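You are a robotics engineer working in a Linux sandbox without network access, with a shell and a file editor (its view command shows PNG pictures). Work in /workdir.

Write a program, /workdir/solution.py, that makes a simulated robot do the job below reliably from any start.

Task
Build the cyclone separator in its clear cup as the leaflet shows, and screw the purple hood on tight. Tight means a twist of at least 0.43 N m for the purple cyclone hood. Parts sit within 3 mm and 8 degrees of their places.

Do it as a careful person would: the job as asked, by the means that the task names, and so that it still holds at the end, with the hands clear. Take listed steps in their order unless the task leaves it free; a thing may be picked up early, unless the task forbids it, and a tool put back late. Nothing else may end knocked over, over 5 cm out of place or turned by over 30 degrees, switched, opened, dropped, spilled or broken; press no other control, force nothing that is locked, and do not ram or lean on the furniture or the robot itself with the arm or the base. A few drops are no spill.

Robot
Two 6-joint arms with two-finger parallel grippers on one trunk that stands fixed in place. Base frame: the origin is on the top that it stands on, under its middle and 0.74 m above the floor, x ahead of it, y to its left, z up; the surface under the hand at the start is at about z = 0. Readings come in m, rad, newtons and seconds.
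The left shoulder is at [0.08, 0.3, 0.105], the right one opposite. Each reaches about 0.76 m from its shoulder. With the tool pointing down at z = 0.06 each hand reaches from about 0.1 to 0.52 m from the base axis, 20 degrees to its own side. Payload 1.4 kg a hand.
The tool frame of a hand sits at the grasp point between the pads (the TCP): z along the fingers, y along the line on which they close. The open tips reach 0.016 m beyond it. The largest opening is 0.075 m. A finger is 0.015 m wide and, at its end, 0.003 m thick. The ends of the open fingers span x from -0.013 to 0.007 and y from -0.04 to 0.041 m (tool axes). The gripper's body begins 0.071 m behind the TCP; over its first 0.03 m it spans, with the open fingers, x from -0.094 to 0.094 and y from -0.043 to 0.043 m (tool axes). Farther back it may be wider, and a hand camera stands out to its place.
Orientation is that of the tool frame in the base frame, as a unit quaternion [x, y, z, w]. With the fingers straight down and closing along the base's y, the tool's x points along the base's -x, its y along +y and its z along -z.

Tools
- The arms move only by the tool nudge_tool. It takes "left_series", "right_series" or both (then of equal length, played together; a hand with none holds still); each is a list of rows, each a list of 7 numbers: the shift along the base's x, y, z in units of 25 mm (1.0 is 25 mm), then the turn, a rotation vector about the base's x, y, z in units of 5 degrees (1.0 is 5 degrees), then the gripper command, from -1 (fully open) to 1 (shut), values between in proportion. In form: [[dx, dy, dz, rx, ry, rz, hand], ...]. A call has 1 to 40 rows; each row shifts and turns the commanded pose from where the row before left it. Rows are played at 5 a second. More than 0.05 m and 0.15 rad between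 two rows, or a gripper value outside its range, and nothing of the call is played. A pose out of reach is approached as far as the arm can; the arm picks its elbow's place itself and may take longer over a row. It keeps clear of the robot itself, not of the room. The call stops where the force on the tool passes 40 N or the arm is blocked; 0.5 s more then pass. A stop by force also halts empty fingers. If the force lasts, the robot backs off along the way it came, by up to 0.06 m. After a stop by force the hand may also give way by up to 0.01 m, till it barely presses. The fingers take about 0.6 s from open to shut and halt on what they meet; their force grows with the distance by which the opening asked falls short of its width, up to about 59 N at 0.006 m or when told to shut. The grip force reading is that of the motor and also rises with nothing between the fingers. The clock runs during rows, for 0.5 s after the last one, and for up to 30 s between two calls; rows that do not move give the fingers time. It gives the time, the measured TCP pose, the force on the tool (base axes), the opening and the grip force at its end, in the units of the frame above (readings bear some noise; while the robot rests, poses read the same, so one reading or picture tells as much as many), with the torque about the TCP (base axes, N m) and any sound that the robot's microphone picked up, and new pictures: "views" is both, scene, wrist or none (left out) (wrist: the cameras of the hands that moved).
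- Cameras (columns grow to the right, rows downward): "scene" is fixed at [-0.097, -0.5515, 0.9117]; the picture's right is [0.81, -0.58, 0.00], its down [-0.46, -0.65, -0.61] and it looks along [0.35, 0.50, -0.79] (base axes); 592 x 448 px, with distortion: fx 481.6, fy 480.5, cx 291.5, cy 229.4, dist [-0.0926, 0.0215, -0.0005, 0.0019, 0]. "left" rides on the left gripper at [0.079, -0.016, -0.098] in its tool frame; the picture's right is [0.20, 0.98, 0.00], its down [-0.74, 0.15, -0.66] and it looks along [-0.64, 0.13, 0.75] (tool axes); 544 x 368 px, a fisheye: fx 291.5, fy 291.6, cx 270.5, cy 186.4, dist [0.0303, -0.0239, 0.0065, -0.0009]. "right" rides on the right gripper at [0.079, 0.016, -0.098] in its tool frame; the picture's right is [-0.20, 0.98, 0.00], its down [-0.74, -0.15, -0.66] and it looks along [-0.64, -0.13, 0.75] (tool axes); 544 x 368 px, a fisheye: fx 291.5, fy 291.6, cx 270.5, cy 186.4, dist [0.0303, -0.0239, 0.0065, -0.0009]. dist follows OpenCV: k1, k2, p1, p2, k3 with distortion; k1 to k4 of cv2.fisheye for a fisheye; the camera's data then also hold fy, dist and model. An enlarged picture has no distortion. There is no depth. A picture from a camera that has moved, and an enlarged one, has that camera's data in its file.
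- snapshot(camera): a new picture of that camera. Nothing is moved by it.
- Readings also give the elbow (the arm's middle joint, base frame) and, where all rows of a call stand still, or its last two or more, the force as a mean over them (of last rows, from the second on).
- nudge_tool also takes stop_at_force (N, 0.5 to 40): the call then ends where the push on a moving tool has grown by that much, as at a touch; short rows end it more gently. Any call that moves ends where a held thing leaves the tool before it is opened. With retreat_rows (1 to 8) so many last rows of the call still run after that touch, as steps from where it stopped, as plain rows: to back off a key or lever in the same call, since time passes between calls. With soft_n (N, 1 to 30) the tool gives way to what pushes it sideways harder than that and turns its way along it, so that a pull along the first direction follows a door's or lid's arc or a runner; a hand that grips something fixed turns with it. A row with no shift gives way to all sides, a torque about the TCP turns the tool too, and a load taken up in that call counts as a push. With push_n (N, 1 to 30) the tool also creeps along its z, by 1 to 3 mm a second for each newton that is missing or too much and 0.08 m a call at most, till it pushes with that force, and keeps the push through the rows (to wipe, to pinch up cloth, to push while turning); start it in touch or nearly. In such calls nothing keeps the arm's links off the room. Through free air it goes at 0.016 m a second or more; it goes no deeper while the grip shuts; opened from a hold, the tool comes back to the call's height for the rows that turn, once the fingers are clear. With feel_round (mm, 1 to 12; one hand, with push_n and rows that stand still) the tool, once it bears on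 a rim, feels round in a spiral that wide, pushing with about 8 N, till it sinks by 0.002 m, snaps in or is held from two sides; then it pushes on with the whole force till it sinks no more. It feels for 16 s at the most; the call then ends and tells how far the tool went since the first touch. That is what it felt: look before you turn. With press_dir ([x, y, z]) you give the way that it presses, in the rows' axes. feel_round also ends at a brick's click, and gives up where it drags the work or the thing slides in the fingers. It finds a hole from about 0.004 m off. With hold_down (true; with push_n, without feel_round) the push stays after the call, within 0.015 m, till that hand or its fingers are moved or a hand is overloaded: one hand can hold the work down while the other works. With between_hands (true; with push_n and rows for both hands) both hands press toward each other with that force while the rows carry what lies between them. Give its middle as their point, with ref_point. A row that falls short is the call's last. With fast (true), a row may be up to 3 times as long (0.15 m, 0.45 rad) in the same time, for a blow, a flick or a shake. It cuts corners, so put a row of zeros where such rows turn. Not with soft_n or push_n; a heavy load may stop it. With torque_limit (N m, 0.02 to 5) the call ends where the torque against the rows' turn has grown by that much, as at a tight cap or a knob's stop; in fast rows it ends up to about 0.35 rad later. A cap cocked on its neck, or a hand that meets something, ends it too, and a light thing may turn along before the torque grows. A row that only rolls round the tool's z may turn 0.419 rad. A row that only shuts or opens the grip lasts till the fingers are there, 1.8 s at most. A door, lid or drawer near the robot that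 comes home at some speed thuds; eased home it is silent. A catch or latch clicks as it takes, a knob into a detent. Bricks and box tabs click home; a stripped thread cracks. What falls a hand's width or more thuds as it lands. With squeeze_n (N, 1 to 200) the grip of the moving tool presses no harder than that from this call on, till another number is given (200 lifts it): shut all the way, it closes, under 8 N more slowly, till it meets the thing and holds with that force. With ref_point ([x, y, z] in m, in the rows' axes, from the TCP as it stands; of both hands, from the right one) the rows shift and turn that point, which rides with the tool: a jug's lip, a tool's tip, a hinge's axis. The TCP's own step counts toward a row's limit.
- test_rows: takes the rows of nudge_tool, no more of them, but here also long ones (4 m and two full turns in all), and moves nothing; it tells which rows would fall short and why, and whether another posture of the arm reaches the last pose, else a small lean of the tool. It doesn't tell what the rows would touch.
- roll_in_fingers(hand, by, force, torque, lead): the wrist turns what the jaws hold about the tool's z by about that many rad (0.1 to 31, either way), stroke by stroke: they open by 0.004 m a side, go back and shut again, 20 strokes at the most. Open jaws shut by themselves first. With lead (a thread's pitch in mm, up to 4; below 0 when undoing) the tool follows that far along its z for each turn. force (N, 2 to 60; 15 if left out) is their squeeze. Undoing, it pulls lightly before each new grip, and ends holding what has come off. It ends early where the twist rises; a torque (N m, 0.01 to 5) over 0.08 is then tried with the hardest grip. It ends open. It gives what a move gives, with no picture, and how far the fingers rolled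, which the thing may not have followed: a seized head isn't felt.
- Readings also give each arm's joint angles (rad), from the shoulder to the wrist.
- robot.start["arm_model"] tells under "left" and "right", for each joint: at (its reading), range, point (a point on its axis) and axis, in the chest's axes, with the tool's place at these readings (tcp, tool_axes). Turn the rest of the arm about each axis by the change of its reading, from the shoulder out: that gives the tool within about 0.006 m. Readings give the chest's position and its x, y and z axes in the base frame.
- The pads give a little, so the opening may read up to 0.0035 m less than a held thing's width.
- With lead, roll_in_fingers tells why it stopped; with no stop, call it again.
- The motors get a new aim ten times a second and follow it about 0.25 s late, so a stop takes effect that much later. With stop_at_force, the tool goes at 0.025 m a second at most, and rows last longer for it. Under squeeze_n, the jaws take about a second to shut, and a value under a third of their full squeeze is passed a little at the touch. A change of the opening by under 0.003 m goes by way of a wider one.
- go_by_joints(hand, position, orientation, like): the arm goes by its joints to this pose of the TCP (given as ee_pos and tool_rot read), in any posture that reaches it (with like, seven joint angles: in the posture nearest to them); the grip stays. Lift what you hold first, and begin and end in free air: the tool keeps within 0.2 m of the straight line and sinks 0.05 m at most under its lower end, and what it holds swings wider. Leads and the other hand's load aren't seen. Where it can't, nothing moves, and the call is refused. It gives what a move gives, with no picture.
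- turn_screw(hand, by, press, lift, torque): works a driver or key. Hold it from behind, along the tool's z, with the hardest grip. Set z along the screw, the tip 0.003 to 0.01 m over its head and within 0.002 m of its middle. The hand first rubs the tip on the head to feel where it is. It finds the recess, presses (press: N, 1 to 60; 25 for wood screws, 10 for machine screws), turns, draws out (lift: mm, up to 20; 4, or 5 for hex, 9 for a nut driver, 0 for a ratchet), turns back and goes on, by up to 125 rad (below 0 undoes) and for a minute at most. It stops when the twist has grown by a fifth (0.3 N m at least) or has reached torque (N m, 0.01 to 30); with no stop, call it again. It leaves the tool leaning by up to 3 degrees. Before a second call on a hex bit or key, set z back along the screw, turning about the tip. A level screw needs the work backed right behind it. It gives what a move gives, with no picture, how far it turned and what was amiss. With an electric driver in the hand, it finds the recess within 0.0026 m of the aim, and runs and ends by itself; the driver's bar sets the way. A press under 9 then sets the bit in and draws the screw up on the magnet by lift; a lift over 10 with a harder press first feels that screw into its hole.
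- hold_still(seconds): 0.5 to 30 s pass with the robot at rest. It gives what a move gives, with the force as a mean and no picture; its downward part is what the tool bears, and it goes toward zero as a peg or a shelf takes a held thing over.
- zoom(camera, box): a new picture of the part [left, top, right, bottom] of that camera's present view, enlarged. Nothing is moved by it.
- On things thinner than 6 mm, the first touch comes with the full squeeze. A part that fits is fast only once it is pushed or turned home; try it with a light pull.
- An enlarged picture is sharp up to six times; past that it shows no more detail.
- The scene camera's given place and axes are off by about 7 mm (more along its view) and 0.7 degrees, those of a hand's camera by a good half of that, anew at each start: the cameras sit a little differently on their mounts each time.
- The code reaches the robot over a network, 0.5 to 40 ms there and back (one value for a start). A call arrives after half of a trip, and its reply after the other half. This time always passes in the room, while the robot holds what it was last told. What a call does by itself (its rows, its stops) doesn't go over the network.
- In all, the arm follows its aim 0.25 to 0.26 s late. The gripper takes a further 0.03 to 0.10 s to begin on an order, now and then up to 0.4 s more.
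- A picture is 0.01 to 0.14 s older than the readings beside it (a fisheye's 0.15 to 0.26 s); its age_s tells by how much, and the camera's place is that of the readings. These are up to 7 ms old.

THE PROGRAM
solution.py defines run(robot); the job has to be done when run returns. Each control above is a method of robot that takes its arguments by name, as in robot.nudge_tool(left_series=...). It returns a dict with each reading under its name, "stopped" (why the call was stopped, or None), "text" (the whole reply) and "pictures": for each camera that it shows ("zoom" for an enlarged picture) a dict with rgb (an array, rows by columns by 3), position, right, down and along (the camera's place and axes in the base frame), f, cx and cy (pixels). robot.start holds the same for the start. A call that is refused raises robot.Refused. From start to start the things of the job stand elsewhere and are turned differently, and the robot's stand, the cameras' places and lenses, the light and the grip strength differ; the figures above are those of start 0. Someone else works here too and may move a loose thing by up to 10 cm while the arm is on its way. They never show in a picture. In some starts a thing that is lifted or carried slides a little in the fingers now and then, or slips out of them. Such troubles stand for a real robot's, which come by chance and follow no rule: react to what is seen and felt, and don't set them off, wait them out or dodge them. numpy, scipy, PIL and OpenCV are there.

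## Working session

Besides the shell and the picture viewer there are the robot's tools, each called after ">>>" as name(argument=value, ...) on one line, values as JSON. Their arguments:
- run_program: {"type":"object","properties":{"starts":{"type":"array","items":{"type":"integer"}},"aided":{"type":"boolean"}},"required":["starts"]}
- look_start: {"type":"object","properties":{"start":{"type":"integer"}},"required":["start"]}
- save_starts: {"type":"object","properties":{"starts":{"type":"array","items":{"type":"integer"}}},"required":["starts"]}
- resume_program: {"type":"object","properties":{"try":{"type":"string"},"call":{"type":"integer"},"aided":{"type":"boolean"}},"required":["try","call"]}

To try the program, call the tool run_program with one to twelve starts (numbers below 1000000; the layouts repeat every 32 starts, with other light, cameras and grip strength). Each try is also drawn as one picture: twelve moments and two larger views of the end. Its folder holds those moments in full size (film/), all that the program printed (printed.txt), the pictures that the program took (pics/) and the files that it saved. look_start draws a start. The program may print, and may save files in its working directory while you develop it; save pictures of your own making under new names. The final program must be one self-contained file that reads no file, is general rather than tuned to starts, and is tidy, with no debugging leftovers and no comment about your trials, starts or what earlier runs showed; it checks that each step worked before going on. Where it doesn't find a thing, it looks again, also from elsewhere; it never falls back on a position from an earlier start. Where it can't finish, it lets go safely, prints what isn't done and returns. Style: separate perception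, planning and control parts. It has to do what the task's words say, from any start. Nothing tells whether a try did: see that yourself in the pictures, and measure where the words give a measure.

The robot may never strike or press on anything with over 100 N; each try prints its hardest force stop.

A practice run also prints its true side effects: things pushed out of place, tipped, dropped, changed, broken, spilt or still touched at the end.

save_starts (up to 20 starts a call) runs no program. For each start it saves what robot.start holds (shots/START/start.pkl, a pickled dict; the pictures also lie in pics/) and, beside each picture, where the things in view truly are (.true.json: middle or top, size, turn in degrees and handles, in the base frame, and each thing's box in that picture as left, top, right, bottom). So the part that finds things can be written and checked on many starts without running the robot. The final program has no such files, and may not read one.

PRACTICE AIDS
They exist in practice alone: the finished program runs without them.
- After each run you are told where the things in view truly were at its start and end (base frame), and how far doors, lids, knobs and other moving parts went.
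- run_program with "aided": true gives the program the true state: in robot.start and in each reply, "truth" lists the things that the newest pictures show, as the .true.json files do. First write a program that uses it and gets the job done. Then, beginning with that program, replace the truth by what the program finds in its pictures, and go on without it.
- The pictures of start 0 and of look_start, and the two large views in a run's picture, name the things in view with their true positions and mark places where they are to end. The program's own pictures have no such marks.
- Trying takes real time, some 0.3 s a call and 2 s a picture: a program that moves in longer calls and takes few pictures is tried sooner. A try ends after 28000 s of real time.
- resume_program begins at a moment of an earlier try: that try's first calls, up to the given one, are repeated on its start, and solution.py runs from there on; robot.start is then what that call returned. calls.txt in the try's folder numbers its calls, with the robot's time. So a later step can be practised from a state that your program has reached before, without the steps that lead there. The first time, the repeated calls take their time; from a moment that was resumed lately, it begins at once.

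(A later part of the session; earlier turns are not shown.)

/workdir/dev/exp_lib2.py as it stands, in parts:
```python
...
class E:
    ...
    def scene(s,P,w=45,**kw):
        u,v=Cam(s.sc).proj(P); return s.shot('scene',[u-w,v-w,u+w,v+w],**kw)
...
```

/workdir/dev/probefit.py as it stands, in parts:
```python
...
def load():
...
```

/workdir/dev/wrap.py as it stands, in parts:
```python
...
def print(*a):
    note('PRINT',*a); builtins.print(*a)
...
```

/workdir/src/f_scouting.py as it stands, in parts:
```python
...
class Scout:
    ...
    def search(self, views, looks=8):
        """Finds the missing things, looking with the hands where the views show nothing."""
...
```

```bash
cd /workdir && cat src/e_control.py; cat build.sh; cat dev/wrap.py; cat dev/lib.py
```

```text
# =============================================================================
# Control: one arm
# =============================================================================

FRICTION_LAG = np.array([0.3, 0.75, 0.5, 0.45, 0.3, 0.3]) * DEG
BACKLASH = np.array([0.175, 0, 0, 0, 0, 0]) * DEG
TRAVEL, CARRY, APPROACH, INSERT = 0.2, 0.15, 0.06, 0.03     # metres a second
ROW_UNITS = np.repeat([25 * MM, 5 * DEG], 3)
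MOST_ROWS = 40
EACH = np.arange(6)


class Link:
    """The robot and its latest readings."""

    def __init__(self, robot):
        self.robot, self.readings = robot, dict(robot.start)

    def call(self, control, **arguments):
        try:
            reply = getattr(self.robot, control)(**arguments)
        except self.robot.Refused as refusal:
            raise Trouble(f"{control} was refused: {refusal}") from None
        self.readings.update(reply)
        return reply


class Arm:
    """Moves one arm through joint angles, making up for the lag of its soft joints."""

    def __init__(self, link, name):
        self.link, self.name, self.side = link, name, SIDE[name]
        self.aim = self.readout
        self.trend = np.zeros(6, int)                       # the way each joint last turned
        self.lags = np.outer((0, 1, -1), FRICTION_LAG)      # one row for each trend
        self.opening, self.load = FULL_OPENING, None
        self.goal, self.setbacks = None, []                 # tool poses: at work, and failed at
        self.home, self.parking = self.readout, parkings(self.side)[0]
        camera = reported_pose(link.readings["pictures"][name])
        tool = shift(*self.read("ee_pos"))
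        tool[:3, :3] = Rotation.from_quat(self.read("tool_rot")).as_matrix()
        self.calibration = Calibration(ArmModel(self.side, inv(tool) @ camera))

    def read(self, what):
        return np.array(self.link.readings[f"{self.name}_{what}"])

    @property
    def readout(self):
        return np.delete(self.read("joint angles"), 2)

    @property
    def joints(self):
        return self.readout - self.trend * BACKLASH

    @property
    def model(self):
        return self.calibration.model

    @property
    def tool(self):
        return self.model.tool(self.joints)

    @property
    def width(self):
        return float(self.read("gripper_width"))

    @property
    def held(self):
        """The part in the fingers, where it now is."""
        return self.load.thing.at(self.tool @ self.load.pose)

    def series(self, aims):
        poses = forward(self.side, np.vstack([self.aim, aims]))
        fingers = np.full(len(aims), 1 - 2 * self.opening / FULL_OPENING)
        rows = np.c_[gap(poses[1:], poses[:-1]) / ROW_UNITS, fingers]
        return {f"{self.name}_series": rows.tolist()}

    def accepts(self, corners):
        """Whether the robot itself would let the arm move through these joint angles."""
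        aims = self.aims_along(corners, TRAVEL)[0]
        aims = aims[::-(len(aims) // MOST_ROWS + 1)][::-1]
        return "every row is in reach" in self.link.call("test_rows", **self.series(aims))["text"]

    def corners_through(self, tools):
        """Joint angles along the straight lines between the tool poses."""
        corners = self.model.solve(np.vstack([line(a, b)[1:] for a, b in zip(tools, tools[1:])]))
        if joint_room(corners).min() < -0.01:
            raise OutOfReach(f"the {self.name} arm cannot reach that far")
        return corners

    def play(self, aims, **options):
        aims = np.vstack([self.aim, aims])
        parts = (efforts(self.model, aims) / 0.044).astype(int) + 1
        aims = np.vstack([np.linspace(a, b, n + 1)[1:] for a, b, n in zip(aims, aims[1:], parts)])
        for first in range(0, len(aims), MOST_ROWS):
            batch = aims[first:first + MOST_ROWS]
            stopped = self.link.call("nudge_tool", **self.series(batch), **options)["stopped"]
            self.aim = self.readout if stopped else batch[-1]
            if stopped:
                raise Trouble(f"the {self.name} arm was stopped: {stopped}")

    def reset_aim(self):
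        """Makes the robot's commanded pose the present one, from which rows then count."""
        aim = self.readout
        tool = forward(self.side, aim)
        self.link.call("go_by_joints", hand=self.name, position=place(tool).tolist(),
                       orientation=Rotation.from_matrix(tool[:3, :3]).as_quat().tolist(),
                       like=self.read("joint angles").tolist())
        self.aim = aim

    def aims_along(self, corners, speed):
        """Aims that run ahead of each joint that has to turn; the last trend; which ones turn."""
        reached, trend = self.joints, self.trend
        aim = self.readout + np.clip(self.aim - self.readout, self.lags[-1], self.lags[1])
        aims, driven = [], np.zeros(6, bool)
        for joints in timed(self.model, np.vstack([reached, corners]), speed)[1:]:
            ahead = joints - reached
            turns = (np.abs(ahead) > 0.1 * DEG) | (driven & (ahead * trend > 0))
            trend = np.where(turns, np.sign(ahead), trend).astype(int)
            reached, driven = np.where(turns, joints, reached), driven | turns
            aim = np.where(turns, joints + trend * BACKLASH + self.lags[trend, EACH], aim)
            aims.append(aim)
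        return aims, trend, driven

    def follow(self, corners, speed, touching=False):
        """Moves through the joint angles; in free air it checks the result and learns the lags."""
        aims, self.trend, driven = self.aims_along(corners, speed)
        self.play(aims + aims[-1:] * (speed > INSERT))
        if touching:
            return
        if efforts(self.model, np.array([self.joints, corners[-1]]))[0] > 0.024:
            self.reset_aim()
            raise Trouble(f"the {self.name} arm fell short")
        surprise = np.clip(self.aim - self.readout - self.lags[self.trend, EACH], -DEG, DEG)
        self.lags[self.trend, EACH] += 0.5 * driven * surprise
        self.lags[-self.trend, EACH] += 0.2 * driven * surprise

    def straight(self, tools, speed, touching=False):
        """Moves the tool in straight lines through the poses."""
        self.follow(self.corners_through([self.tool, *tools]), speed, touching)

    def settle(self, tool, point, tolerance):
        """Corrects the tool till a point on it is within the tolerance, seen from above."""
        for _ in range(3):
            if norm((apply(self.tool, point[None]) - apply(tool, point[None]))[0, :2]) < tolerance:
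                break
            self.straight([tool], INSERT)

    def set_fingers(self, opening, **options):
        self.opening = opening
        self.play([self.aim] * 3, **options)

    def holds(self, kind):
        return self.opening == 0 and abs(self.width / MM - kind.width) < kind.slack

    def grip(self, thing):
        self.set_fingers(0.0, squeeze_n=thing.kind.squeeze)
        if not self.holds(thing.kind):
            raise Trouble(f"the fingers closed to {self.width / MM:.0f} mm")
        pose = inv(self.tool) @ thing.pose
        across = np.cross((0, 1, 0), pose[:3, 2])       # the pads turn its axis square to them
        squaring = np.r_[0, 0, 0, across / norm(across) * np.arcsin(pose[1, 2])]
        self.load = Load(thing, twist(squaring, PAD) @ pose)

    def let_go(self, opening):
        """Stops pressing, then opens the fingers."""
        self.play([self.readout])
        self.load = None
        self.set_fingers(opening)


# =============================================================================
# Control: the hands' ways over the bench
# =============================================================================

TALLEST_PART = 0.11


class Mover:
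    """Brings one hand at a time from posture to posture, while the other is parked."""

    def __init__(self, arms, bench):
        self.arms, self.bench, self.active = arms, bench, None

    def space(self, arm, high=False):
        """What the arm has to avoid; high also keeps it above parts that are not known."""
        other, = (other for other in self.arms.values() if other is not arm)
        return Space(arm.model, self.bench.obstacles, arm_balls(other.model, other.parking),
                     TALLEST_PART if high else 0.0, arm.setbacks)

    def spaces(self):
        return {name: self.space(arm) for name, arm in self.arms.items() if arm.calibration.done}

    def rise(self):
        """Lifts both hands from where they start."""
        for arm in self.arms.values():
            up = shift(z=0.015) @ arm.tool
            leaning = shift(*place(up)[:2], 0.2) @ pointing(0, 25 * DEG)
            arm.follow(arm.model.solve(np.array([up, leaning])), CARRY, touching=True)
            arm.reset_aim()

    def travel(self, arm, end, opening=None, then=None):
        """Moves the arm to the joint angles, provided that it can then go on to a tool pose."""
        if joint_room(end) < 0:
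            raise OutOfReach(f"the {arm.name} arm cannot reach that far")
        if self.active not in (None, arm):
            self.park(self.active)
        if opening not in (None, arm.opening):
            arm.set_fingers(opening)
        width = max(arm.opening, arm.width)
        space = self.space(arm, high=bool(self.bench.missing()))
        if space.clearance(np.array([arm.joints, end]), width, arm.load).min() < TIGHT:
            space = self.space(arm)
        onward = [] if then is None else arm.corners_through([arm.model.tool(end), then])
        for way in routes(space, arm.joints, end, width, arm.load):
            if arm.accepts([*way[1:], *onward]):
                self.active = arm
                arm.follow(way[1:], CARRY if arm.load else TRAVEL)
                return
        raise OutOfReach(f"no free way was found for the {arm.name} arm")

    def approach(self, arm, near, goal, opening=None):
        """Travels to a tool pose near the goal; if the arm cannot, it shuns that goal from now."""
        arm.goal = goal
        try:
            self.travel(arm, arm.model.solve(near), opening, then=goal)
        except OutOfReach:
            arm.setbacks += [goal, goal]
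            return False
        return True

    def park(self, arm):
        if np.abs(arm.joints - arm.parking).max() > 3 * DEG:
            self.travel(arm, arm.parking)
        self.active = None

    def back_off(self, arm):
        """Draws the hand back along its fingers, or else upward, as far as it can."""
        tools = np.array([arm.tool @ BACK_OFF, shift(z=0.045) @ arm.tool, shift(z=0.02) @ arm.tool])
        for tool in tools[joint_room(arm.model.solve(tools)) > 0][:1]:
            arm.straight([tool], APPROACH)
#!/bin/bash
cd /workdir; cat src/[a-g]*.py > solution.py
if [ "$1" != final ]; then cat dev/wrap.py >> solution.py; [ -n "$2" ] && cat "$2" >> solution.py; fi
python3 -m py_compile solution.py && wc -l solution.py


# ============================ development logging ============================
import pickle,io,os,time,traceback,builtins
class DEV:
    log=[]; views=[]; truth=[]; job=None; t0=time.time(); notes=[]; moves=[]
def note(*a):
    s='%6.1f '%(DEV.job.arms['left'].link.readings['clock'] if DEV.job else 0)+' '.join(str(x) for x in a)
    with open('notes.txt','a') as f: f.write(s+'\n')
def print(*a):
    note('PRINT',*a); builtins.print(*a)
class _P(pickle.Pickler):
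    def persistent_id(s,o):
        if isinstance(o,Kind): return ('kind',o.name)
        if isinstance(o,View) and hasattr(o,'num'): return ('view',o.num,o.pose.tolist(),None if o.table_tint is None else list(o.table_tint))
        if isinstance(o,Thing): return ('thing',o.kind.name,o.pose.tolist(),o.fixed)
        if isinstance(o,Fit): return ('fit',o.pose.tolist(),o.motion.tolist(),float(o.support),o.count,o.information.tolist())
def _dump(o):
    b=io.BytesIO(); _P(b).dump(o); return b.getvalue()
def _append(name,o):
    with open(name,'ab') as f: pickle.dump(o,f)
def _r(v,k=1): return '['+' '.join('%.*f'%(k,x) for x in np.ravel(v))+']'
def _true_pose(t):
    n=t['name'].split()[-1]; k=KIND.get(n)
    if k is None or 'centre' not in t: return None
    return k,np.array(t['centre']),t
def _vs_truth(thing):
    j=DEV.job.bench.jig
    if j is None or DEV.true_jig is None: return ''
    W=DEV.true_jig@inv(j.pose); m=apply(W,thing.middle[None])[0]
    c=[x for x in map(_true_pose,DEV.truth) if x and x[0] is thing.kind]
    if not c: return 'no truth'
    k,p,t=min(c,key=lambda x:norm(x[1]-m))
    s='err%s tilt %.1f/%s'%(_r((m-p)*1000),tilt(thing.pose)/DEG,t['tilt'])
    if k.period: s+=' yaw %.1f'%(wrap(heading(W@thing.pose)-t['yaw']*DEG-(np.pi/2 if k is STAND else 0),k.period)/DEG)
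    return s+' true%s'%_r(p*1000,0)
DEV.true_jig=None
KIND={k.name.split()[-1]:k for k in BUILD_ORDER+[STAND]}
_call=Link.call
def _logged_call(self,control,**a):
    r=_call(self,control,**a)
    if r.get('truth'):
        DEV.truth=r['truth']
        for t in r['truth']:
            if t['name'].endswith('cup') and DEV.true_jig is None: DEV.true_jig=shift(t['centre'][0]-0.016,t['centre'][1])
    if control=='test_rows' and 'every row is in reach' not in r['text']: note('  test_rows:',r['text'][:260].replace('\n',' '))
    if control=='nudge_tool':
        extra=[l for l in r['text'].split('\n') if not l.startswith(('left','right','chest','clock','truth','head'))]
        if extra: note('  >>',str(extra)[:300])
    return r
Link.call=_logged_call
_view=Eyes.view
def _logged_view(self,camera,picture):
    v=_view(self,camera,picture); v.num=len(DEV.views); DEV.views.append(None)
    os.makedirs('dbg',exist_ok=True); cv2.imwrite('dbg/%03d.png'%v.num,picture['rgb'][...,::-1],[cv2.IMWRITE_PNG_COMPRESSION,1]); cv2.imwrite('dbg/%03dc.png'%v.num,v.covered)
    _append('views.pkl',dict(num=v.num,camera=camera,meta={k:x for k,x in picture.items() if k!='rgb'},truth=DEV.truth,pose=v.pose,clock=self.link.readings['clock'],
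        arms={h:dict(joints=a.joints,readout=a.readout,trend=a.trend,errors=a.model.errors,mount=a.model.nominal_mount,width=a.width,force=a.read('ft_force')) for h,a in self.arms.items()}))
    return v
Eyes.view=_logged_view
def _wrap(name):
    f=globals()[name]
    def g(*a):
        blob=_dump(a); t=time.process_time(); r=f(*a); t=time.process_time()-t
        n=len(DEV.log); DEV.log.append(None); j=DEV.job.bench.jig
        _append('log.pkl',dict(n=n,name=name,args=blob,result=_dump(r),jig=None if j is None else j.pose,true_jig=DEV.true_jig))
        vs=a[0] if isinstance(a[0],list) else [a[0]]; tag='#%d %s v%s %.1fs'%(n,name,vs[-1].num if vs else None,t)
        if name=='find': note(tag,a[1].name,len(r),'of',a[2],'least %.2f'%a[5],*[_r(x.middle*1000,0)+(_vs_truth(x) if DEV.job.bench.lost else '') for x in r])
        elif name=='find_fallen': note(tag,a[1].name,'near',_r(a[2]*1000,0),'->',r and _vs_truth(r))
        elif name=='has_left':
            if r: note(tag,a[1].kind.name,'LEFT')
        elif name=='measure_camera': note(tag,'reach %.1f sup %.2f n %d'%(a[2],r[1].support,r[1].count),_r(mmdeg(gap(r[0],a[0].pose))))
        elif name=='measure_tcp': note(tag,None if r is None else _r((r-place(inv(a[1])))*1000))
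        elif name=='measure_assembly': note(tag,'sup %.2f n %d'%(r.support,r.count),'top moves',_r((a[1][-1].at(r.motion@a[1][-1].pose).middle-a[1][-1].middle)*1000),_r(mmdeg(gap(r.motion,np.eye(4)))[3:]))
        else: note(tag,a[1].kind.name.split()[-1],'sup %.2f n %d'%(r.support,r.count),'moved',_r(mmdeg(gap(r.pose,a[1].pose))),_vs_truth(a[1].at(r.pose)))
        return r
    globals()[name]=g
def mmdeg(v): return np.asarray(v)*np.repeat([1000,1/DEG],3)
for _n in 'find find_fallen has_left measure_camera measure_tcp measure_assembly measure_loose measure_held measure_seated'.split(): _wrap(_n)
_follow=Arm.follow
def _logged_follow(self,corners,speed,touching=False):
    q0,a0,t0,l0=self.readout,self.aim,self.trend.copy(),self.lags.copy()
    try: _follow(self,corners,speed,touching)
    finally:
        T=self.model.tool(np.array(corners[-1]))
        _append('moves.pkl',dict(arm=self.name,q0=q0,aim0=a0,trend0=t0,lags=l0,corners=np.array(corners),speed=speed,touching=touching,q=self.readout,aim=self.aim,trend=self.trend,load=self.load.thing.kind.name if self.load else None))
        note('   %s v%.2f%s at'%(self.name[0],speed,'T' if touching else ''),_r(place(self.tool)*1000,0),'err',_r(mmdeg(gap(self.tool,T))),'F',_r(self.read('ft_force'),0),'Mz %.2f'%self.read('moment')[2],'w %.1f'%(self.width*1000))
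Arm.follow=_logged_follow
def _trace(cls,name,after=None):
    f=getattr(cls,name)
    def g(self,*a):
        t=time.time(); r=f(self,*a); note('== %s %.0fs real %.0f'%(name,time.time()-t,time.time()-DEV.t0),after(self,a,r) if after else ''); return r
    setattr(cls,name,g)
def _move(s,a,m):
    q=s.spaces[m.hand].model.solve(m.tool)
    return 'MOVE %s %s cost %.1f pitch %.0f skew %.0f final %s'%(m.thing.kind.name.upper(),m.hand,m.cost,np.degrees(np.arctan2(-m.grip[2,0],-m.grip[2,2])),np.degrees(np.arcsin(m.grip[2,1])),m.spot.final)+_r(q/DEG,0)+' to'+_r(place(m.spot.pose)*1000,0)
_trace(MovePlanner,'first_move',_move)
_trace(Scout,'inspect',lambda s,a,r:'None' if r is None else 'fixed %s off %s '%(r.fixed,_r((r.middle-a[1].at(a[2].pose).middle)*1000))+_vs_truth(r))
_trace(Scout,'look_at',lambda s,a,r:r[0].name+' camera '+_r(place(r[0].model.camera(r[0].joints))*1000,0))
_trace(Screwing,'tighten',lambda s,a,r:'turned %.0f last %.2f base %.2f'%(s.turned/DEG,s.moments[-1],np.median(s.moments[:12])))
_trace(Scout,'calibrate',lambda s,a,r:_r(a[0].model.errors/np.r_[[DEG]*6,[MM]*3,[DEG]*3,[MM]*3,[DEG]*3])+' resid '+' '.join('%.1f'%(norm(apply(a[0].model.camera(q)@inv(c),s.bench.jig.middle[None])[0]-s.bench.jig.middle)*1000) for q,c,_ in a[0].calibration.sightings))
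def _surveyed(s,a,r):
    seen={}
    for v in _load('views.pkl'):
        for t in v['truth']: seen[(t['name'],*t['centre'])]=t
    DEV.truth=list(seen.values())
    return 'base '+_r(place(s.bench.robot_base)*1000)+(' true offset '+_r(mmdeg(gap(s.bench.jig.pose,DEV.true_jig))) if DEV.true_jig is not None else '')+''.join('\n         %s %s'%(t.kind.name.split()[-1],_vs_truth(t)) for t in s.bench.things[1:])
def _load(name):
    out=[]
    with open(name,'rb') as f:
        while True:
            try: out.append(pickle.load(f))
            except EOFError: return out
_trace(Scout,'survey',_surveyed)
_trace(Job,'lower',lambda s,a,r:str(r)+' z %.1f'%((place(a[0].held.pose)[2]-place(a[2])[2])*1000))
_init=Job.__init__
def _job_init(self,robot): _init(self,robot); DEV.job=self
Job.__init__=_job_init
_run=run
def run(robot):
    try: _run(robot)
    except Exception: print(traceback.format_exc()[-1200:])
    note('END real %.0f'%(time.time()-DEV.t0)); builtins.print('end; to do:',len(DEV.job.bench.to_do),'tight',DEV.job.tight,'real %.0f'%(time.time()-DEV.t0))
import resource
_run2=run
def run(robot):
    _run2(robot); note('END maxrss MB',resource.getrusage(resource.RUSAGE_SELF).ru_maxrss//1024,'cpu %.0f'%time.process_time())
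import sys,json,glob,pickle,time,os
for f in sorted(glob.glob('/workdir/src/[a-g]*.py')): exec(compile(open(f).read(),f,'exec'))
np.set_printoptions(precision=3,suppress=True,linewidth=170)
exec(open('/workdir/dev/truthlib.py').read())
def draw(view,things,others=(),scale=1.5,col=(0,255,0),im=None,mask=True):
    if im is None:
        im=view.picture['rgb'].copy()
        if mask: im[view.covered>0]=im[view.covered>0]*0.7+np.array([70,0,0])
        im=cv2.resize(im,None,fx=scale,fy=scale,interpolation=cv2.INTER_CUBIC)
    if things:
        for u,v in Outline(view,things,others).pixels: cv2.circle(im,(int(((u+.5)*scale-.5)*16),int(((v+.5)*scale-.5)*16)),10,col,-1,cv2.LINE_AA,4)
    return im
def tile(ims,cols,path='/tmp/m.png',scale=1):
    ims=[cv2.resize(i,None,fx=scale,fy=scale,interpolation=cv2.INTER_AREA) for i in ims] if scale!=1 else ims
    h=max(i.shape[0] for i in ims); w=max(i.shape[1] for i in ims); M=np.zeros((h*((len(ims)+cols-1)//cols),w*cols,3),np.uint8)
    for k,i in enumerate(ims): M[k//cols*h:k//cols*h+i.shape[0],k%cols*w:k%cols*w+i.shape[1]]=i
    cv2.imwrite(path,M[...,::-1])
def label(im,t): im=im.copy(); cv2.putText(im,t,(5,18),0,0.55,(0,0,0),3); cv2.putText(im,t,(5,18),0,0.55,(255,255,0),1); return im
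def nominal(h):
    s=SIDE[h]; return frame([[0.2028*s,0.9792,0],[-0.7385,0.153*s,-0.657],[-0.643,0.1333*s,0.754]],(0.079,-0.016*s,-0.098))
def q6(r,h): return np.array(r[h+'_joint angles'])[[0,1,3,4,5,6]]
def mmdeg(v): return np.round(np.asarray(v)*np.repeat([1000,1/DEG],3),1)
import io
KINDS={k.name:k for k in list(globals().values()) if isinstance(k,Kind)}
def _loadall(name):
    out=[]
    if not os.path.exists(name): return out
    with open(name,'rb') as f:
        while True:
            try: out.append(pickle.load(f))
            except EOFError: return out
class Run:
    def __init__(s,n):
        n=str(n).split('.')+['*']; s.dir=sorted(glob.glob('/workdir/runs/%03d_start%s'%(int(n[0]),n[1])))[-1]; s.views=_loadall(s.dir+'/views.pkl'); s.log=_loadall(s.dir+'/log.pkl'); s.cache={}
        s.jig=next((e['jig'] for e in s.log if e['jig'] is not None),None); s.true_jig=s.log[-1]['true_jig'] if s.log else None
    @property
    def moves(s): return _loadall(s.dir+'/moves.pkl')
    def view(s,n,pose=None,tint=None):
        m=s.views[n]; v=View(dict(m['meta'],rgb=cv2.imread(s.dir+'/dbg/%03d.png'%n)[...,::-1].copy()),m['pose'] if pose is None else np.array(pose),[])
        v.covered=cv2.imread(s.dir+'/dbg/%03dc.png'%n,0); v.table_tint=None if tint is None else np.array(tint); v.num=n; v.info=m; return v
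    def un(s,blob):
        things={}
        class U(pickle.Unpickler):
            def persistent_load(u,p):
                if p[0]=='kind': return KINDS[p[1]]
                if p[0]=='view': return s.view(*p[1:])
                if p[0]=='thing': return things.setdefault(str(p),Thing(KINDS[p[1]],np.array(p[2]),p[3]))
                if p[0]=='fit': return Fit(np.array(p[1]),np.array(p[2]),p[3],p[4],np.array(p[5]))
        return U(io.BytesIO(blob)).load()
    def call(s,n): e=s.log[n]; return e['name'],s.un(e['args']),s.un(e['result'])
    def truth(s,vnum):
        "true things of a view, in the program's world"
        W=s.jig@inv(s.true_jig); return [t.at(W@t.pose) for t in from_truth(s.views[vnum]['truth'])]
    def picture(s,n,scale=1,again=False):
        name,a,r=s.call(n)
        if again: r=globals()[name](*a)
        v=a[0][-1] if isinstance(a[0],list) else a[0]
        if name=='measure_camera': v.pose=r[0]; return label(draw(v,[a[1]],scale=scale),'#%d %.2f'%(n,r[1].support))
        if name=='measure_assembly': return label(draw(v,[t.at(r.motion@t.pose) for t in a[1]],a[2],scale=scale),'#%d %.2f'%(n,r.support))
        im=draw(v,[a[1]],a[2],scale=scale,col=(255,0,0))
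        if name=='has_left': return label(im,'#%d %s'%(n,r))
        return label(draw(v,[a[1].at(r.pose)],a[2],scale=scale,im=im),'#%d %s %.2f'%(n,name[8:],r.support))
```

```bash
cd /workdir && cat src/b_shapes.py
```

```text
# =============================================================================
# Geometry: the things (sizes in millimetres, z up from each thing's foot)
# =============================================================================

SMOOTH = 0


def circle(radius, count, z=0.0):
    angle = np.arange(count) * 2 * np.pi / count
    return np.c_[radius * np.cos(angle), radius * np.sin(angle), np.full(count, z)]


def dabs(*rings):
    """Points on level circles (r, z) that show a thing's colour from any side."""
    return np.vstack([circle(r, 8, z) for r, z in rings]) * MM


def six(radius, size, z):
    return [(x, y, z, size) for x, y, _ in circle(radius, 6)]


def box_edges(box):
    corners = list(itertools.product(*box))
    return [(a, b) for a, b in itertools.combinations(corners, 2)
            if np.count_nonzero(np.subtract(a, b)) == 1 and b[2] == box[2][1]]


def outside(*beyond):
    """Distance to a block, from how far a point lies beyond each pair of its faces."""
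    return (np.sqrt(sum(np.maximum(b, 0) ** 2 for b in beyond))
            + np.minimum(np.max(beyond, 0), 0))


class Shape:
    """A turned profile and boxes, with the edges that a camera sees on them.

    profile: (r, z) points up the outside and down the inside; a third value
    marks one without a visible crease. holes, rings: level circles (x, y, z, r),
    those of holes going right through. For collision checks only: bands (inner r,
    outer r, low z, high z) that enclose the profile, and blocks (further boxes).
    """

    def __init__(self, profile=(), holes=(), rings=(), boxes=(), lines=(), bands=(), blocks=()):
        def metres(values, *shape):
            return np.array(values, float).reshape(-1, *shape) * MM

        creases = [(0, 0, p[1], p[0]) for p in profile if p[0] and len(p) == 2]
        self.profile = metres([p[:2] for p in profile], 2)
        self.holes = metres(holes, 4)
        self.rings = metres([*rings, *holes, *creases], 4)
        self.bends = [self.profile[i - 1:i + 2] for i in range(1, len(profile) - 1)
                      if len(profile[i]) == 3]
        self.boxes = metres(boxes, 3, 2)
        self.lines = metres([*lines, *(e for box in boxes for e in box_edges(box))], 2, 3)
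        self.bands = metres(bands, 4)
        self.blocks = metres([*boxes, *blocks], 3, 2)
        self.hull = np.vstack(
            [circle(r * part, int(r * part / 0.002) + 1, z) for _, r, low, high in self.bands
             for part, z in ((1, low), (0.7, low), (0.35, low), (1, high))]
            + [list(itertools.product(*box)) for box in self.blocks])
        self.middle = (self.hull.min(0) + self.hull.max(0)) / 2
        self.size = norm(self.hull - self.middle, axis=1).max()
        self.radius = self.bands[:, 1].max(initial=0)

    def distance(self, points):
        x, y, z = points.T
        r = np.hypot(x, y)
        return np.min(
            [outside(np.maximum(r - outer, inner - r if inner else -1),
                     np.maximum(low - z, z - high)) for inner, outer, low, high in self.bands]
            + [outside(*np.maximum(box[:, 0] - points, points - box[:, 1]).T)
               for box in self.blocks], 0)

    def outline(self, eye):
        """The straight sides of the profile as seen from the eye."""
        sides = []
        for (r0, z0), (r1, z1) in zip(self.profile, self.profile[1:]):
            if z1 - z0 > 0.0035:
                cosine = (r0 + (r1 - r0) * (eye[2] - z0) / (z1 - z0)) / (norm(eye[:2]) + 1e-9)
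                if abs(cosine) < 0.95:
                    for angle in np.arctan2(eye[1], eye[0]) + np.arccos(cosine) * np.r_[1, -1]:
                        c, s = np.cos(angle), np.sin(angle)
                        sides.append(np.array([[r0 * c, r0 * s, z0], [r1 * c, r1 * s, z1]]))
        return sides

    def edges(self, eye, step):
        """Points along all edges, and the edges' directions there."""
        points, directions = [], []
        for x, y, z, r in self.rings:
            unit = circle(1, max(10, int(2 * np.pi * r / step)))
            points.append(unit * r + (x, y, z))
            directions.append(np.cross((0, 0, 1), unit))
        for bend in self.bends:
            (r, z), (dr, dz) = bend[1], np.diff(bend, axis=0).T
            unit = circle(1, max(10, int(2 * np.pi * r / step)))
            facing = np.outer(unit @ eye - r, dz) - (eye[2] - z) * dr
            unit = unit[facing.prod(1) < 0]
            points.append(unit * r + (0, 0, z))
            directions.append(np.cross((0, 0, 1), unit))
        for a, b in [*self.lines, *self.outline(eye)]:
            count = max(1, int(norm(b - a) / step))
            points.append(a + (b - a) * (np.arange(count)[:, None] + 0.5) / count)
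            directions.append(np.tile((b - a) / norm(b - a), (count, 1)))
        return np.vstack(points), np.vstack(directions)

    def hides(self, points, eye):
        """Which points this shape hides from the eye."""
        rays = eye - points
        far = norm(rays, axis=1)
        rays = rays / far[:, None]
        rays[np.abs(rays) < 1e-9] = 1e-9
        hidden = np.zeros(len(points), bool)
        skin = 0.05 * MM

        def between(t):
            return (t > 0.4 * MM) & (t < far)

        for (r0, z0), (r1, z1) in zip(self.profile, self.profile[1:]):
            if z0 == z1:
                t = (z0 - points[:, 2]) / rays[:, 2]
                hit = points[:, :2] + t[:, None] * rays[:, :2]
                r = norm(hit, axis=1)
                solid = (norm(hit[:, None] - self.holes[:, :2], axis=2) > self.holes[:, 3]).all(1)
                hidden |= between(t) & solid & ((r - r0) * (r - r1) <= 0)
                continue
            slope = (r1 - r0) / (z1 - z0)
            r = r0 + slope * (points[:, 2] - z0) - skin * np.sign(z1 - z0)
            a = (rays[:, :2] ** 2).sum(1) - (slope * rays[:, 2]) ** 2
            b = (points[:, :2] * rays[:, :2]).sum(1) - r * slope * rays[:, 2]
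            square = b * b - a * ((points[:, :2] ** 2).sum(1) - r * r)
            for root in np.sqrt(np.maximum(square, 0)) * np.c_[[1, -1]]:
                t = (root - b) / a
                z = points[:, 2] + t * rays[:, 2]
                hidden |= (square > 0) & between(t) & ((z - z0) * (z - z1) <= 0)
        for box in self.boxes:
            t = (box.T[:, None] + skin * np.r_[1, -1][:, None, None] - points) / rays
            enter, leave = t.min(0).max(1), t.max(0).min(1)
            hidden |= (leave > np.maximum(enter, 0.4 * MM)) & (enter < far)
        return hidden


@dataclass(frozen=True, eq=False)
class Kind:
    """A kind of thing; for a part also how it is gripped and where it goes (mm)."""
    name: str
    shape: Shape
    colour: str = ""
    dabs: np.ndarray = None
    period: float = 0.0     # the turn after which it looks the same; 0 if round
    tips: float = 0.0       # height of the fingertips on it
    width: float = 0.0      # what the fingers read when they hold it
    slack: float = 3.5      # by how much that reading may differ
    aside: float = 0.0      # distance of a pinched wall from its axis
    squeeze: float = 200.0  # newtons
    seat: float = 0.0       # height of its foot when it is built in
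    entry: float = 0.0      # height of its foot when it first has to fit closely
    clear: float = 0.0      # height of its foot for passing over the assembly
    floats: bool = False    # whether it stays where it is put, as its seat does not centre it
    lying: tuple = ()       # tilt (degrees) and height of its foot when on its side


TUBE = Kind(
    "grey dust tube",
    Shape([(20.1, 0, SMOOTH), (25.5, 0), (25.5, 43.2), (23, 43.2, SMOOTH), (23, 65.7),
           (22, 67, SMOOTH), (20.1, 67), (20.1, 0, SMOOTH)], bands=[(0, 25.5, 0, 67)]),
    "grey", dabs((17, 14), (17, 32), (17, 52)),
    tips=49, width=47.5, slack=6, seat=14, entry=34, clear=104, lying=(90, 25.5))
SKIRT = Kind(
    "orange dust skirt",
    Shape([(50, 0), (50, 3), (27, 15.5), (27, 28), (23.6, 28), (23.6, 13), (50, 0, SMOOTH)],
          bands=[(0, 50, 0, 6), (0, 44, 6, 13), (0, 30, 13, 28)]),
    "orange", dabs((44, 6), (34, 12)),
    tips=18, width=52.7, seat=45, entry=89, clear=104)
SHROUD = Kind(
    "mesh shroud",
    Shape([(46, 0), (48.6, 0), (48.6, 24, SMOOTH), (55.2, 24), (57, 30, SMOOTH), (60.5, 30),
           (60.5, 32), (56, 32, SMOOTH), (56, 50), (54.4, 50), (53, 33.2, SMOOTH), (46, 33.2),
           (46, 0, SMOOTH)], bands=[(46, 49, 0, 24), (46, 60.5, 24, 33), (53, 56, 33, 50)]),
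    "black", dabs((48, 14), (56, 30), (55, 42)),
    tips=37, width=3, slack=2.1, aside=54.5, seat=59, entry=89, clear=104)
DECK = Kind(
    "white cone deck",
    Shape([(0, 0), (52, 0), (52, 6), (7.9, 6), (7.9, 19.4), (0, 19.4)], holes=six(35, 10, 6),
          rings=six(35, 10, 0), bands=[(0, 52, 0, 6), (0, 8, 6, 20)]),
    "white", dabs((48, 6), (18, 6)),
    period=60 * DEG, tips=9, width=14.5, seat=92, entry=109, clear=124, floats=True)
CONE = Kind(
    "yellow cyclone cone",
    Shape([(0, 0), (4.4, 0), (9.5, 24, SMOOTH), (9.5, 30, SMOOTH), (12, 30), (12, 54), (9.1, 54),
           (9.1, 27, SMOOTH), (0, 27)], bands=[(0, 9.5, 0, 30), (0, 12, 30, 54)]),
    "yellow", dabs((3, 16), (6, 31), (6, 43), (10, 52)),
    tips=42, width=22.3, squeeze=15, seat=68, entry=98, clear=138, lying=(76, 4.3))
DISC = Kind(
    "blue vortex disc",
    Shape([(0, 9), (50, 9), (50, 12.3), (10.9, 12.3), (10.9, 32.5), (8.4, 36), (0, 36)],
          holes=six(35.2, 3.9, 12.5), bands=[(0, 50, 0, 13), (0, 11, 13, 36)]),
    "blue", dabs((44, 13), (22, 13)),
    period=60 * DEG, tips=19, width=20.4, seat=113, entry=122, clear=138, floats=True)
CARTRIDGE = Kind(
    "small pleated cartridge",
    Shape([(11.5, 0, SMOOTH), (27, 0), (27, 3.7), (27, 26.6), (27, 30), (12.6, 30),
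           (11.5, 29, SMOOTH), (11.5, 0, SMOOTH)], bands=[(0, 27, 0, 30)]),
    "charcoal", dabs((20, 8), (20, 26)),
    tips=12, width=52.9, seat=126, entry=149, clear=164, floats=True, lying=(90, 27))
HOOD = Kind(
    "purple cyclone hood",
    Shape([(0, 0), (65, 0), (65, 12.2), (65, 51, SMOOTH), (63, 55.3, SMOOTH), (34.2, 81.8, SMOOTH),
           (20.4, 81.8), (20.4, 106), (15.8, 106), (15.8, 81.8, SMOOTH), (0, 81.8)],
          bands=[(0, 65, 0, 58), (0, 58, 58, 70), (0, 45, 70, 82), (0, 21, 82, 106)]),
    "purple", dabs((52, 25), (48, 55)),
    tips=85, width=40.1, seat=85.5, entry=109, clear=174)
BUILD_ORDER = [TUBE, SKIRT, SHROUD, DECK] + 6 * [CONE] + [DISC, CARTRIDGE, HOOD]
HOLE_CIRCLE = 35 * MM
THREAD_LEAD = 4.3 * MM / (2 * np.pi)

JIG = Kind(
    "jig with the clear cup",
    Shape([(0, 10.2), (61, 10.2), (61, 21.2), (0, 21.2)],
          rings=[(x, y, 9.7, 3.9) for x in (-68, 92) for y in (-68, 68)]
          + [(0, 0, 89, 61), (0, 0, 89.6, 58)],
          boxes=[((-78, 102), (-78, 78), (0, 8.6))] + [(x, y, (8.6, 25)) for x, y in (
              ((-73.5, -61.8), (-13.8, 13.8)), ((-13.8, 13.8), (61.8, 73.5)),
              ((-13.8, 13.8), (-73.5, -61.8)), ((61.5, 90), (9.8, 21.4)),
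              ((61.5, 90), (-21.4, -9.8)))],
          bands=[(58, 61, 9, 89), (0, 58, 9, 21)],
          blocks=[((61, 93), (-9, 9), (9, 80)), ((93, 102), (-13, 13), (9, 25))]),
    "wood", np.c_[tuple(grid((-66, -45, 45, 66), (-66, -52, 52, 66), [9]))] * MM, period=2 * np.pi)
STAND_HOLES = [(x, y, 40, 10) for x in (-25, 25) for y in (-50, 0, 50)]
STAND = Kind("cone stand", Shape(rings=STAND_HOLES, boxes=[((-50, 50), (-75, 75), (0, 40))]),
             "wood", dabs((42, 15), (42, 38), (8, 40)), period=np.pi)
MAST = Kind("camera mast", Shape(bands=[(0, 52, 0, 45), (0, 35, 45, 90), (0, 15, 90, 200)]))
MAST_COVERS = [np.array(balls) * MM for balls in (
    [(0, 0, 25, 52)], [(0, 0, 60, 28), (-160, 0, 540, 28)], [(-110, 0, 650, 95)])]
ARM_FOOT = Kind("foot of an arm", Shape(blocks=[((-38, 38), (-100, 100), (0, 20))],
                                        bands=[(0, 48, 0, 140)]))
LEAFLET_ZONE = Kind("zone of the leaflet, behind the jig", Shape(
    blocks=[((247 + z * 0.566, 460), (-212, 212), (z, z + 22)) for z in range(0, 265, 22)]))
NEIGHBOUR_ZONES = Kind("neighbouring workplaces, beside the jig", Shape(
    blocks=[(x, sorted((side * y, side * 1200)), (0, top)) for side in (-1, 1)
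            for x, y, top in (((-200, 500), 465, 65), ((170, 500), 620, 280))]))

FINGER_ROWS = [(12.5, 2.5, (2, -6)), (6, 3, (1.5, -6, -14)), (-2, 3.5, (1, -10, -23)),
               (-13, 4.5, (0, -12, -24, -36)), (-28, 8, (-3, -22, -41, -60)),
               (-48, 13, (-10, -33, -56, -79))]
FINGER_EDGES = [((4.8, 40.8, 13.7), (4.3, 45.7, -12.3)), ((4.3, 45.7, -12.3), (3.2, 62.1, -48.9)),
                ((4.7, 37.7, 14.1), (-6.5, 37.1, 12.0)), ((-6.5, 37.1, 12.0), (-56.9, 41.4, -27.2))]
OPEN_FINGERS = Kind("open fingers", Shape(
    lines=np.vstack([FINGER_EDGES, np.multiply(FINGER_EDGES, (1, -1, 1))]),
    blocks=[((-57, 5), (-62, 62), (-49, 15))]))
PAD = np.array([-2, 0, 10]) * MM


def finger_balls(opening):
    """Balls (x, y, z, r) in the tool frame that fill the two fingers."""
    return np.array([(x, side * (opening / MM / 2 + r), z, r) for side in (-1, 1)
                     for z, r, places in FINGER_ROWS for x in places]) * MM


def hand_balls(side):
    """Balls in the tool frame that fill the gripper's body (12) and its camera (3)."""
    rails = [(x, y, -76, 18) for x in (-12, -44, -78) for y in (-42, 0, 42)]
    motor = [(-44, 0, z, 36) for z in (-110, -140, -170)]
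    camera = [(15, -8 * side, -120, 16), (50, -12 * side, -120, 16), (87, -18 * side, -107, 27)]
    return np.array(rails + motor + camera) * MM


def along_z(radius, start, end, x=0.0):
    return np.array([(x, 0, z, radius) for z in np.linspace(start, end, 7)]) * MM


LINK_BALLS = [along_z(40, 45, 264), along_z(42, 0, 252, -12),
              np.array([(0, 0, 0, 42), (0, 0, 40, 40), (0, 0, 74, 40), (-48, 0, 74, 36)]) * MM]


def moved_balls(pose, balls):
    centres = apply(pose, balls[:, :3])
    return np.concatenate([centres, np.broadcast_to(balls[:, 3:], centres[..., :1].shape)], -1)


def arm_balls(model, joints):
    """Balls in the base frame that fill a whole arm, but for its fingers."""
    parts = zip(model.links(joints), LINK_BALLS + [hand_balls(model.side)])
    return np.concatenate([moved_balls(pose, balls) for pose, balls in parts], -2)


def body_room(side, joints, opening):
    """About how far the hand is from where the robot halts it, to keep it off its own body."""
    upper, *_, tool = link_poses(side, joints)
    balls = np.vstack([finger_balls(opening), hand_balls(side)[:12],
                       np.array([77, -19 * side, -128, 22]) * MM])
    guards = [(upper @ shift(z=0.128), (0, 0, 136), 45.5),      # boxes: half sizes and margin
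              (shift(*BASE * (1, side, 0)), (17, 89, 42), 21.5),
              (shift(0.002), (0, 0, 62), 44.5),
              (shift(0.029) @ ry(-18.4 * DEG), (0, 0, 650), 18)]
    found = []
    for pose, half, margin in guards:
        beyond = np.abs(apply(inv(pose) @ tool, balls[:, :3])) - np.multiply(half, MM)
        found.append(outside(*np.moveaxis(beyond, -1, 0)) - balls[:, 3] - margin * MM)
    return np.min(found, (0, -1))


def arm_covers(model, joints, opening, margin):
    """Groups of balls whose hulls cover an arm in a picture; the last is its camera."""
    *links, tool = model.links(joints)
    groups = [moved_balls(pose, balls) for pose, balls in zip(links, LINK_BALLS)]
    groups.append(moved_balls(model.base @ shift(*model.foot), along_z(48, 20, 100)))
    for finger in np.split(finger_balls(opening), 2):
        groups += [moved_balls(tool, part) for part in (finger[:12], finger[8:])]
    groups += np.split(moved_balls(tool, hand_balls(model.side)), [12])
    return [balls + (0, 0, 0, margin) for balls in groups]


@dataclass(eq=False)
class Thing:
    kind: Kind
    pose: np.ndarray
    fixed: bool = False

    @property
    def middle(self):
        return apply(self.pose, self.kind.shape.middle[None])[0]

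    @property
    def hull(self):
        return apply(self.pose, self.kind.shape.hull)

    def distance(self, points):
        return self.kind.shape.distance(apply(inv(self.pose), points))

    def at(self, pose):
        return Thing(self.kind, pose, self.fixed)
```

```bash
cd /workdir && ls runs | tail -30; ls runs/033_start25 runs/033_start25/pics | head -60; python3 - <<'E'
import json,glob
for L in range(28):
    f=glob.glob(f'shots/{L}/pics/*scene.json') if L<16 else sorted(glob.glob(f'runs/033_start{L}/pics/*scene.json'))
    j=json.load(open(f[0])); print(L,f[0],[round(x,2) for x in j['position']],[round(x,2) for x in j['along']],round(j['f']))
E
```

```text
030_start141
030_start143
031_start0
031_start1
031_start2
031_start3
032_start160
032_start161
032_start162
032_start164
032_start166
032_start167
032_start168
032_start169
032_start172
032_start173
032_start174
032_start175
033_start16
033_start17
033_start18
033_start19
033_start20
033_start21
033_start22
033_start23
033_start24
033_start25
033_start26
033_start27
runs/033_start25:
calls.txt
film
film.png
pics
printed.txt
solution.py

runs/033_start25/pics:
000_left.json
000_left.png
000_right.json
000_right.png
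000_scene.json
000_scene.png
011_scene.json
011_scene.png
012_zoom.json
012_zoom.png
013_zoom.json
013_zoom.png
014_zoom.json
014_zoom.png
015_zoom.json
015_zoom.png
019_scene.json
019_scene.png
020_zoom.json
020_zoom.png
021_zoom.json
021_zoom.png
022_zoom.json
022_zoom.png
023_zoom.json
023_zoom.png
027_scene.json
027_scene.png
028_zoom.json
028_zoom.png
029_zoom.json
029_zoom.png
030_zoom.json
030_zoom.png
031_zoom.json
031_zoom.png
035_scene.json
035_scene.png
036_zoom.json
036_zoom.png
037_zoom.json
037_zoom.png
038_zoom.json
038_zoom.png
039_zoom.json
039_zoom.png
0 shots/0/pics/000_scene.json [-0.1, -0.55, 0.91] [0.35, 0.5, -0.79] 482
1 shots/1/pics/000_scene.json [-0.53, -1.18, 1.21] [0.47, 0.65, -0.6] 558
2 shots/2/pics/000_scene.json [0.08, 0.44, 0.96] [0.19, -0.48, -0.86] 453
3 shots/3/pics/000_scene.json [0.05, 0.38, 0.96] [0.26, -0.49, -0.83] 455
4 shots/4/pics/000_scene.json [-0.17, 0.57, 0.9] [0.46, -0.48, -0.75] 529
5 shots/5/pics/000_scene.json [-0.19, 0.57, 0.86] [0.44, -0.56, -0.7] 473
6 shots/6/pics/000_scene.json [-0.39, -0.84, 1.57] [0.4, 0.38, -0.84] 558
7 shots/7/pics/000_scene.json [-0.06, 0.18, 1.45] [0.23, -0.06, -0.97] 558
8 shots/8/pics/000_scene.json [-0.2, 0.54, 0.9] [0.45, -0.47, -0.76] 459
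9 shots/9/pics/000_scene.json [-0.48, 0.88, 1.4] [0.42, -0.52, -0.74] 558
10 shots/10/pics/000_scene.json [0.06, -1.16, 0.73] [0.28, 0.76, -0.59] 480
11 shots/11/pics/000_scene.json [-0.14, 0.57, 0.88] [0.4, -0.53, -0.75] 519
12 shots/12/pics/000_scene.json [-0.27, -1.37, 1.44] [0.35, 0.59, -0.73] 558
13 shots/13/pics/000_scene.json [-0.03, 0.29, 1.02] [0.33, -0.49, -0.8] 507
14 shots/14/pics/000_scene.json [0.03, 0.16, 1.19] [0.23, -0.08, -0.97] 462
15 shots/15/pics/000_scene.json [-0.31, 0.49, 0.73] [0.56, -0.58, -0.59] 452
16 runs/033_start16/pics/000_scene.json [-0.37, -1.46, 1.41] [0.38, 0.6, -0.7] 558
17 runs/033_start17/pics/000_scene.json [-0.19, 0.53, 0.77] [0.42, -0.64, -0.64] 491
18 runs/033_start18/pics/000_scene.json [-0.13, 0.48, 0.86] [0.41, -0.54, -0.73] 509
19 runs/033_start19/pics/000_scene.json [-0.04, 0.34, 0.96] [0.33, -0.45, -0.83] 383
20 runs/033_start20/pics/000_scene.json [-0.12, 0.6, 0.91] [0.43, -0.54, -0.72] 521
21 runs/033_start21/pics/000_scene.json [-0.19, -0.92, 1.38] [0.36, 0.33, -0.87] 549
22 runs/033_start22/pics/000_scene.json [-0.28, 0.92, 1.04] [0.4, -0.63, -0.67] 558
23 runs/033_start23/pics/000_scene.json [-0.24, 0.37, 0.94] [0.42, -0.53, -0.73] 448
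24 runs/033_start24/pics/000_scene.json [-0.24, 0.33, 0.84] [0.51, -0.46, -0.73] 500
25 runs/033_start25/pics/000_scene.json [-0.13, 0.61, 0.71] [0.38, -0.72, -0.59] 498
26 runs/033_start26/pics/000_scene.json [0.01, 0.69, 0.85] [0.17, -0.65, -0.74] 470
27 runs/033_start27/pics/000_scene.json [-0.21, 0.74, 1.13] [0.37, -0.54, -0.75] 558
```

```bash
cd /workdir && python3 - <<'E'
import cv2,numpy as np
d='runs/033_start25/pics/'
ims=[cv2.imread(d+f'{n}_scene.png') for n in ('000','011','019','027')]
cv2.imwrite('/tmp/m.png',np.vstack([np.hstack(ims[:2]),np.hstack(ims[2:])]))
E
```

```text
(no output)
```

View /tmp/m.png

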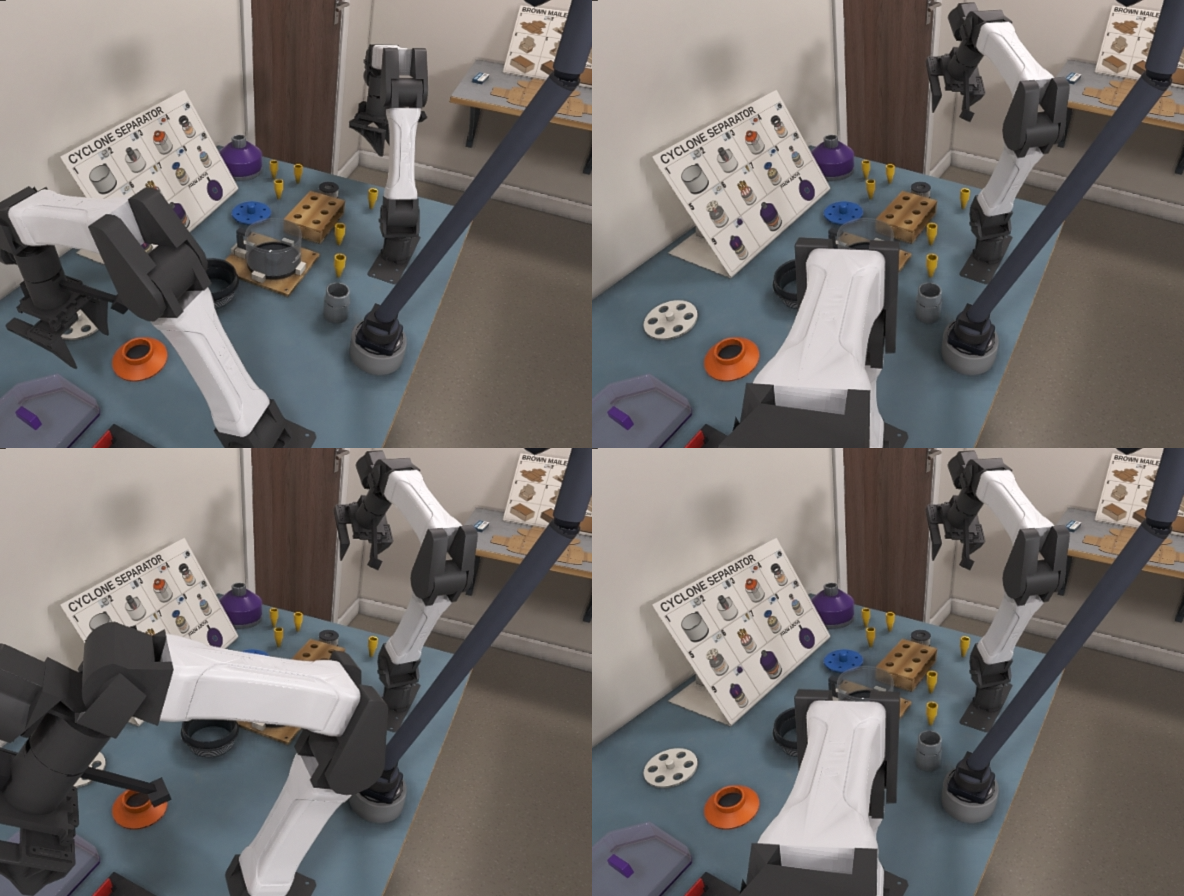

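```bash
cd /workdir && python3 - <<'E'
import json,glob,re,collections
d=collections.defaultdict(dict)
for f in sorted(glob.glob('runs/0*_start*/pics/000_scene.json')):
    s=int(re.search(r'start(\d+)',f).group(1)); j=json.load(open(f))
    d[s%32][s]=([round(x,2) for x in j['position']],round(j['f']))
for L in sorted(d):
    if len(d[L])>1: print(L,d[L])
E
```

```text
0 {128: ([-0.51, -0.7, 1.59], 558), 0: ([-0.1, -0.55, 0.91], 482), 160: ([-0.49, -0.68, 1.06], 558)}
1 {129: ([-0.09, -0.0, 0.63], 280), 1: ([-0.53, -1.18, 1.21], 558), 161: ([-0.24, -0.6, 0.82], 439)}
2 {130: ([-0.2, 0.4, 0.87], 558), 2: ([0.08, 0.44, 0.96], 453), 162: ([-0.3, 0.87, 1.49], 558)}
3 {131: ([-0.11, 0.37, 0.89], 516), 3: ([0.05, 0.38, 0.96], 455)}
4 {132: ([-0.2, 0.56, 0.89], 544), 164: ([-0.25, -0.78, 1.22], 558)}
6 {134: ([-0.02, 0.31, 0.97], 502), 166: ([-0.17, -0.81, 0.65], 431)}
9 {137: ([-0.34, -0.69, 0.65], 491), 169: ([-0.53, 0.8, 1.42], 558)}
12 {140: ([-0.07, -0.79, 0.99], 356), 172: ([-0.96, -1.54, 1.6], 558)}
13 {141: ([0.09, -1.14, 0.58], 470), 173: ([-0.38, -0.89, 0.51], 492)}
15 {143: ([-0.05, -0.22, 1.45], 558), 175: ([-0.08, -0.13, 1.45], 558)}
```

>>> save_starts(starts=[1024,1025,1026,1027,1028,1029,1030,1031,1032,1033,1034,1035,1036,1037,1038,1039,1040,1041,1042,1043])

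```text
shots/1024: start.pkl, pics/000_scene.true.json, pics/000_right.true.json, pics/000_left.true.json
shots/1025: start.pkl, pics/000_scene.true.json, pics/000_right.true.json, pics/000_left.true.json
shots/1026: start.pkl, pics/000_scene.true.json, pics/000_right.true.json, pics/000_left.true.json
shots/1027: start.pkl, pics/000_scene.true.json, pics/000_right.true.json, pics/000_left.true.json
shots/1028: start.pkl, pics/000_scene.true.json, pics/000_right.true.json, pics/000_left.true.json
shots/1029: start.pkl, pics/000_scene.true.json, pics/000_right.true.json, pics/000_left.true.json
shots/1030: start.pkl, pics/000_scene.true.json, pics/000_right.true.json, pics/000_left.true.json
shots/1031: start.pkl, pics/000_scene.true.json, pics/000_right.true.json, pics/000_left.true.json
shots/1032: start.pkl, pics/000_scene.true.json, pics/000_right.true.json, pics/000_left.true.json
shots/1033: start.pkl, pics/000_scene.true.json, pics/000_right.true.json, pics/000_left.true.json
shots/1034: start.pkl, pics/000_scene.true.json, pics/000_right.true.json, pics/000_left.true.json
shots/1035: start.pkl, pics/000_scene.true.json, pics/000_right.true.json, pics/000_left.true.json
shots/1036: start.pkl, pics/000_scene.true.json, pics/000_right.true.json, pics/000_left.true.json
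shots/1037: start.pkl, pics/000_scene.true.json, pics/000_right.true.json, pics/000_left.true.json
shots/1038: start.pkl, pics/000_scene.true.json, pics/000_right.true.json, pics/000_left.true.json
shots/1039: start.pkl, pics/000_scene.true.json, pics/000_right.true.json, pics/000_left.true.json
shots/1040: start.pkl, pics/000_scene.true.json, pics/000_right.true.json, pics/000_left.true.json
shots/1041: start.pkl, pics/000_scene.true.json, pics/000_right.true.json, pics/000_left.true.json
shots/1042: start.pkl, pics/000_scene.true.json, pics/000_right.true.json, pics/000_left.true.json
shots/1043: start.pkl, pics/000_scene.true.json, pics/000_right.true.json, pics/000_left.true.json
```

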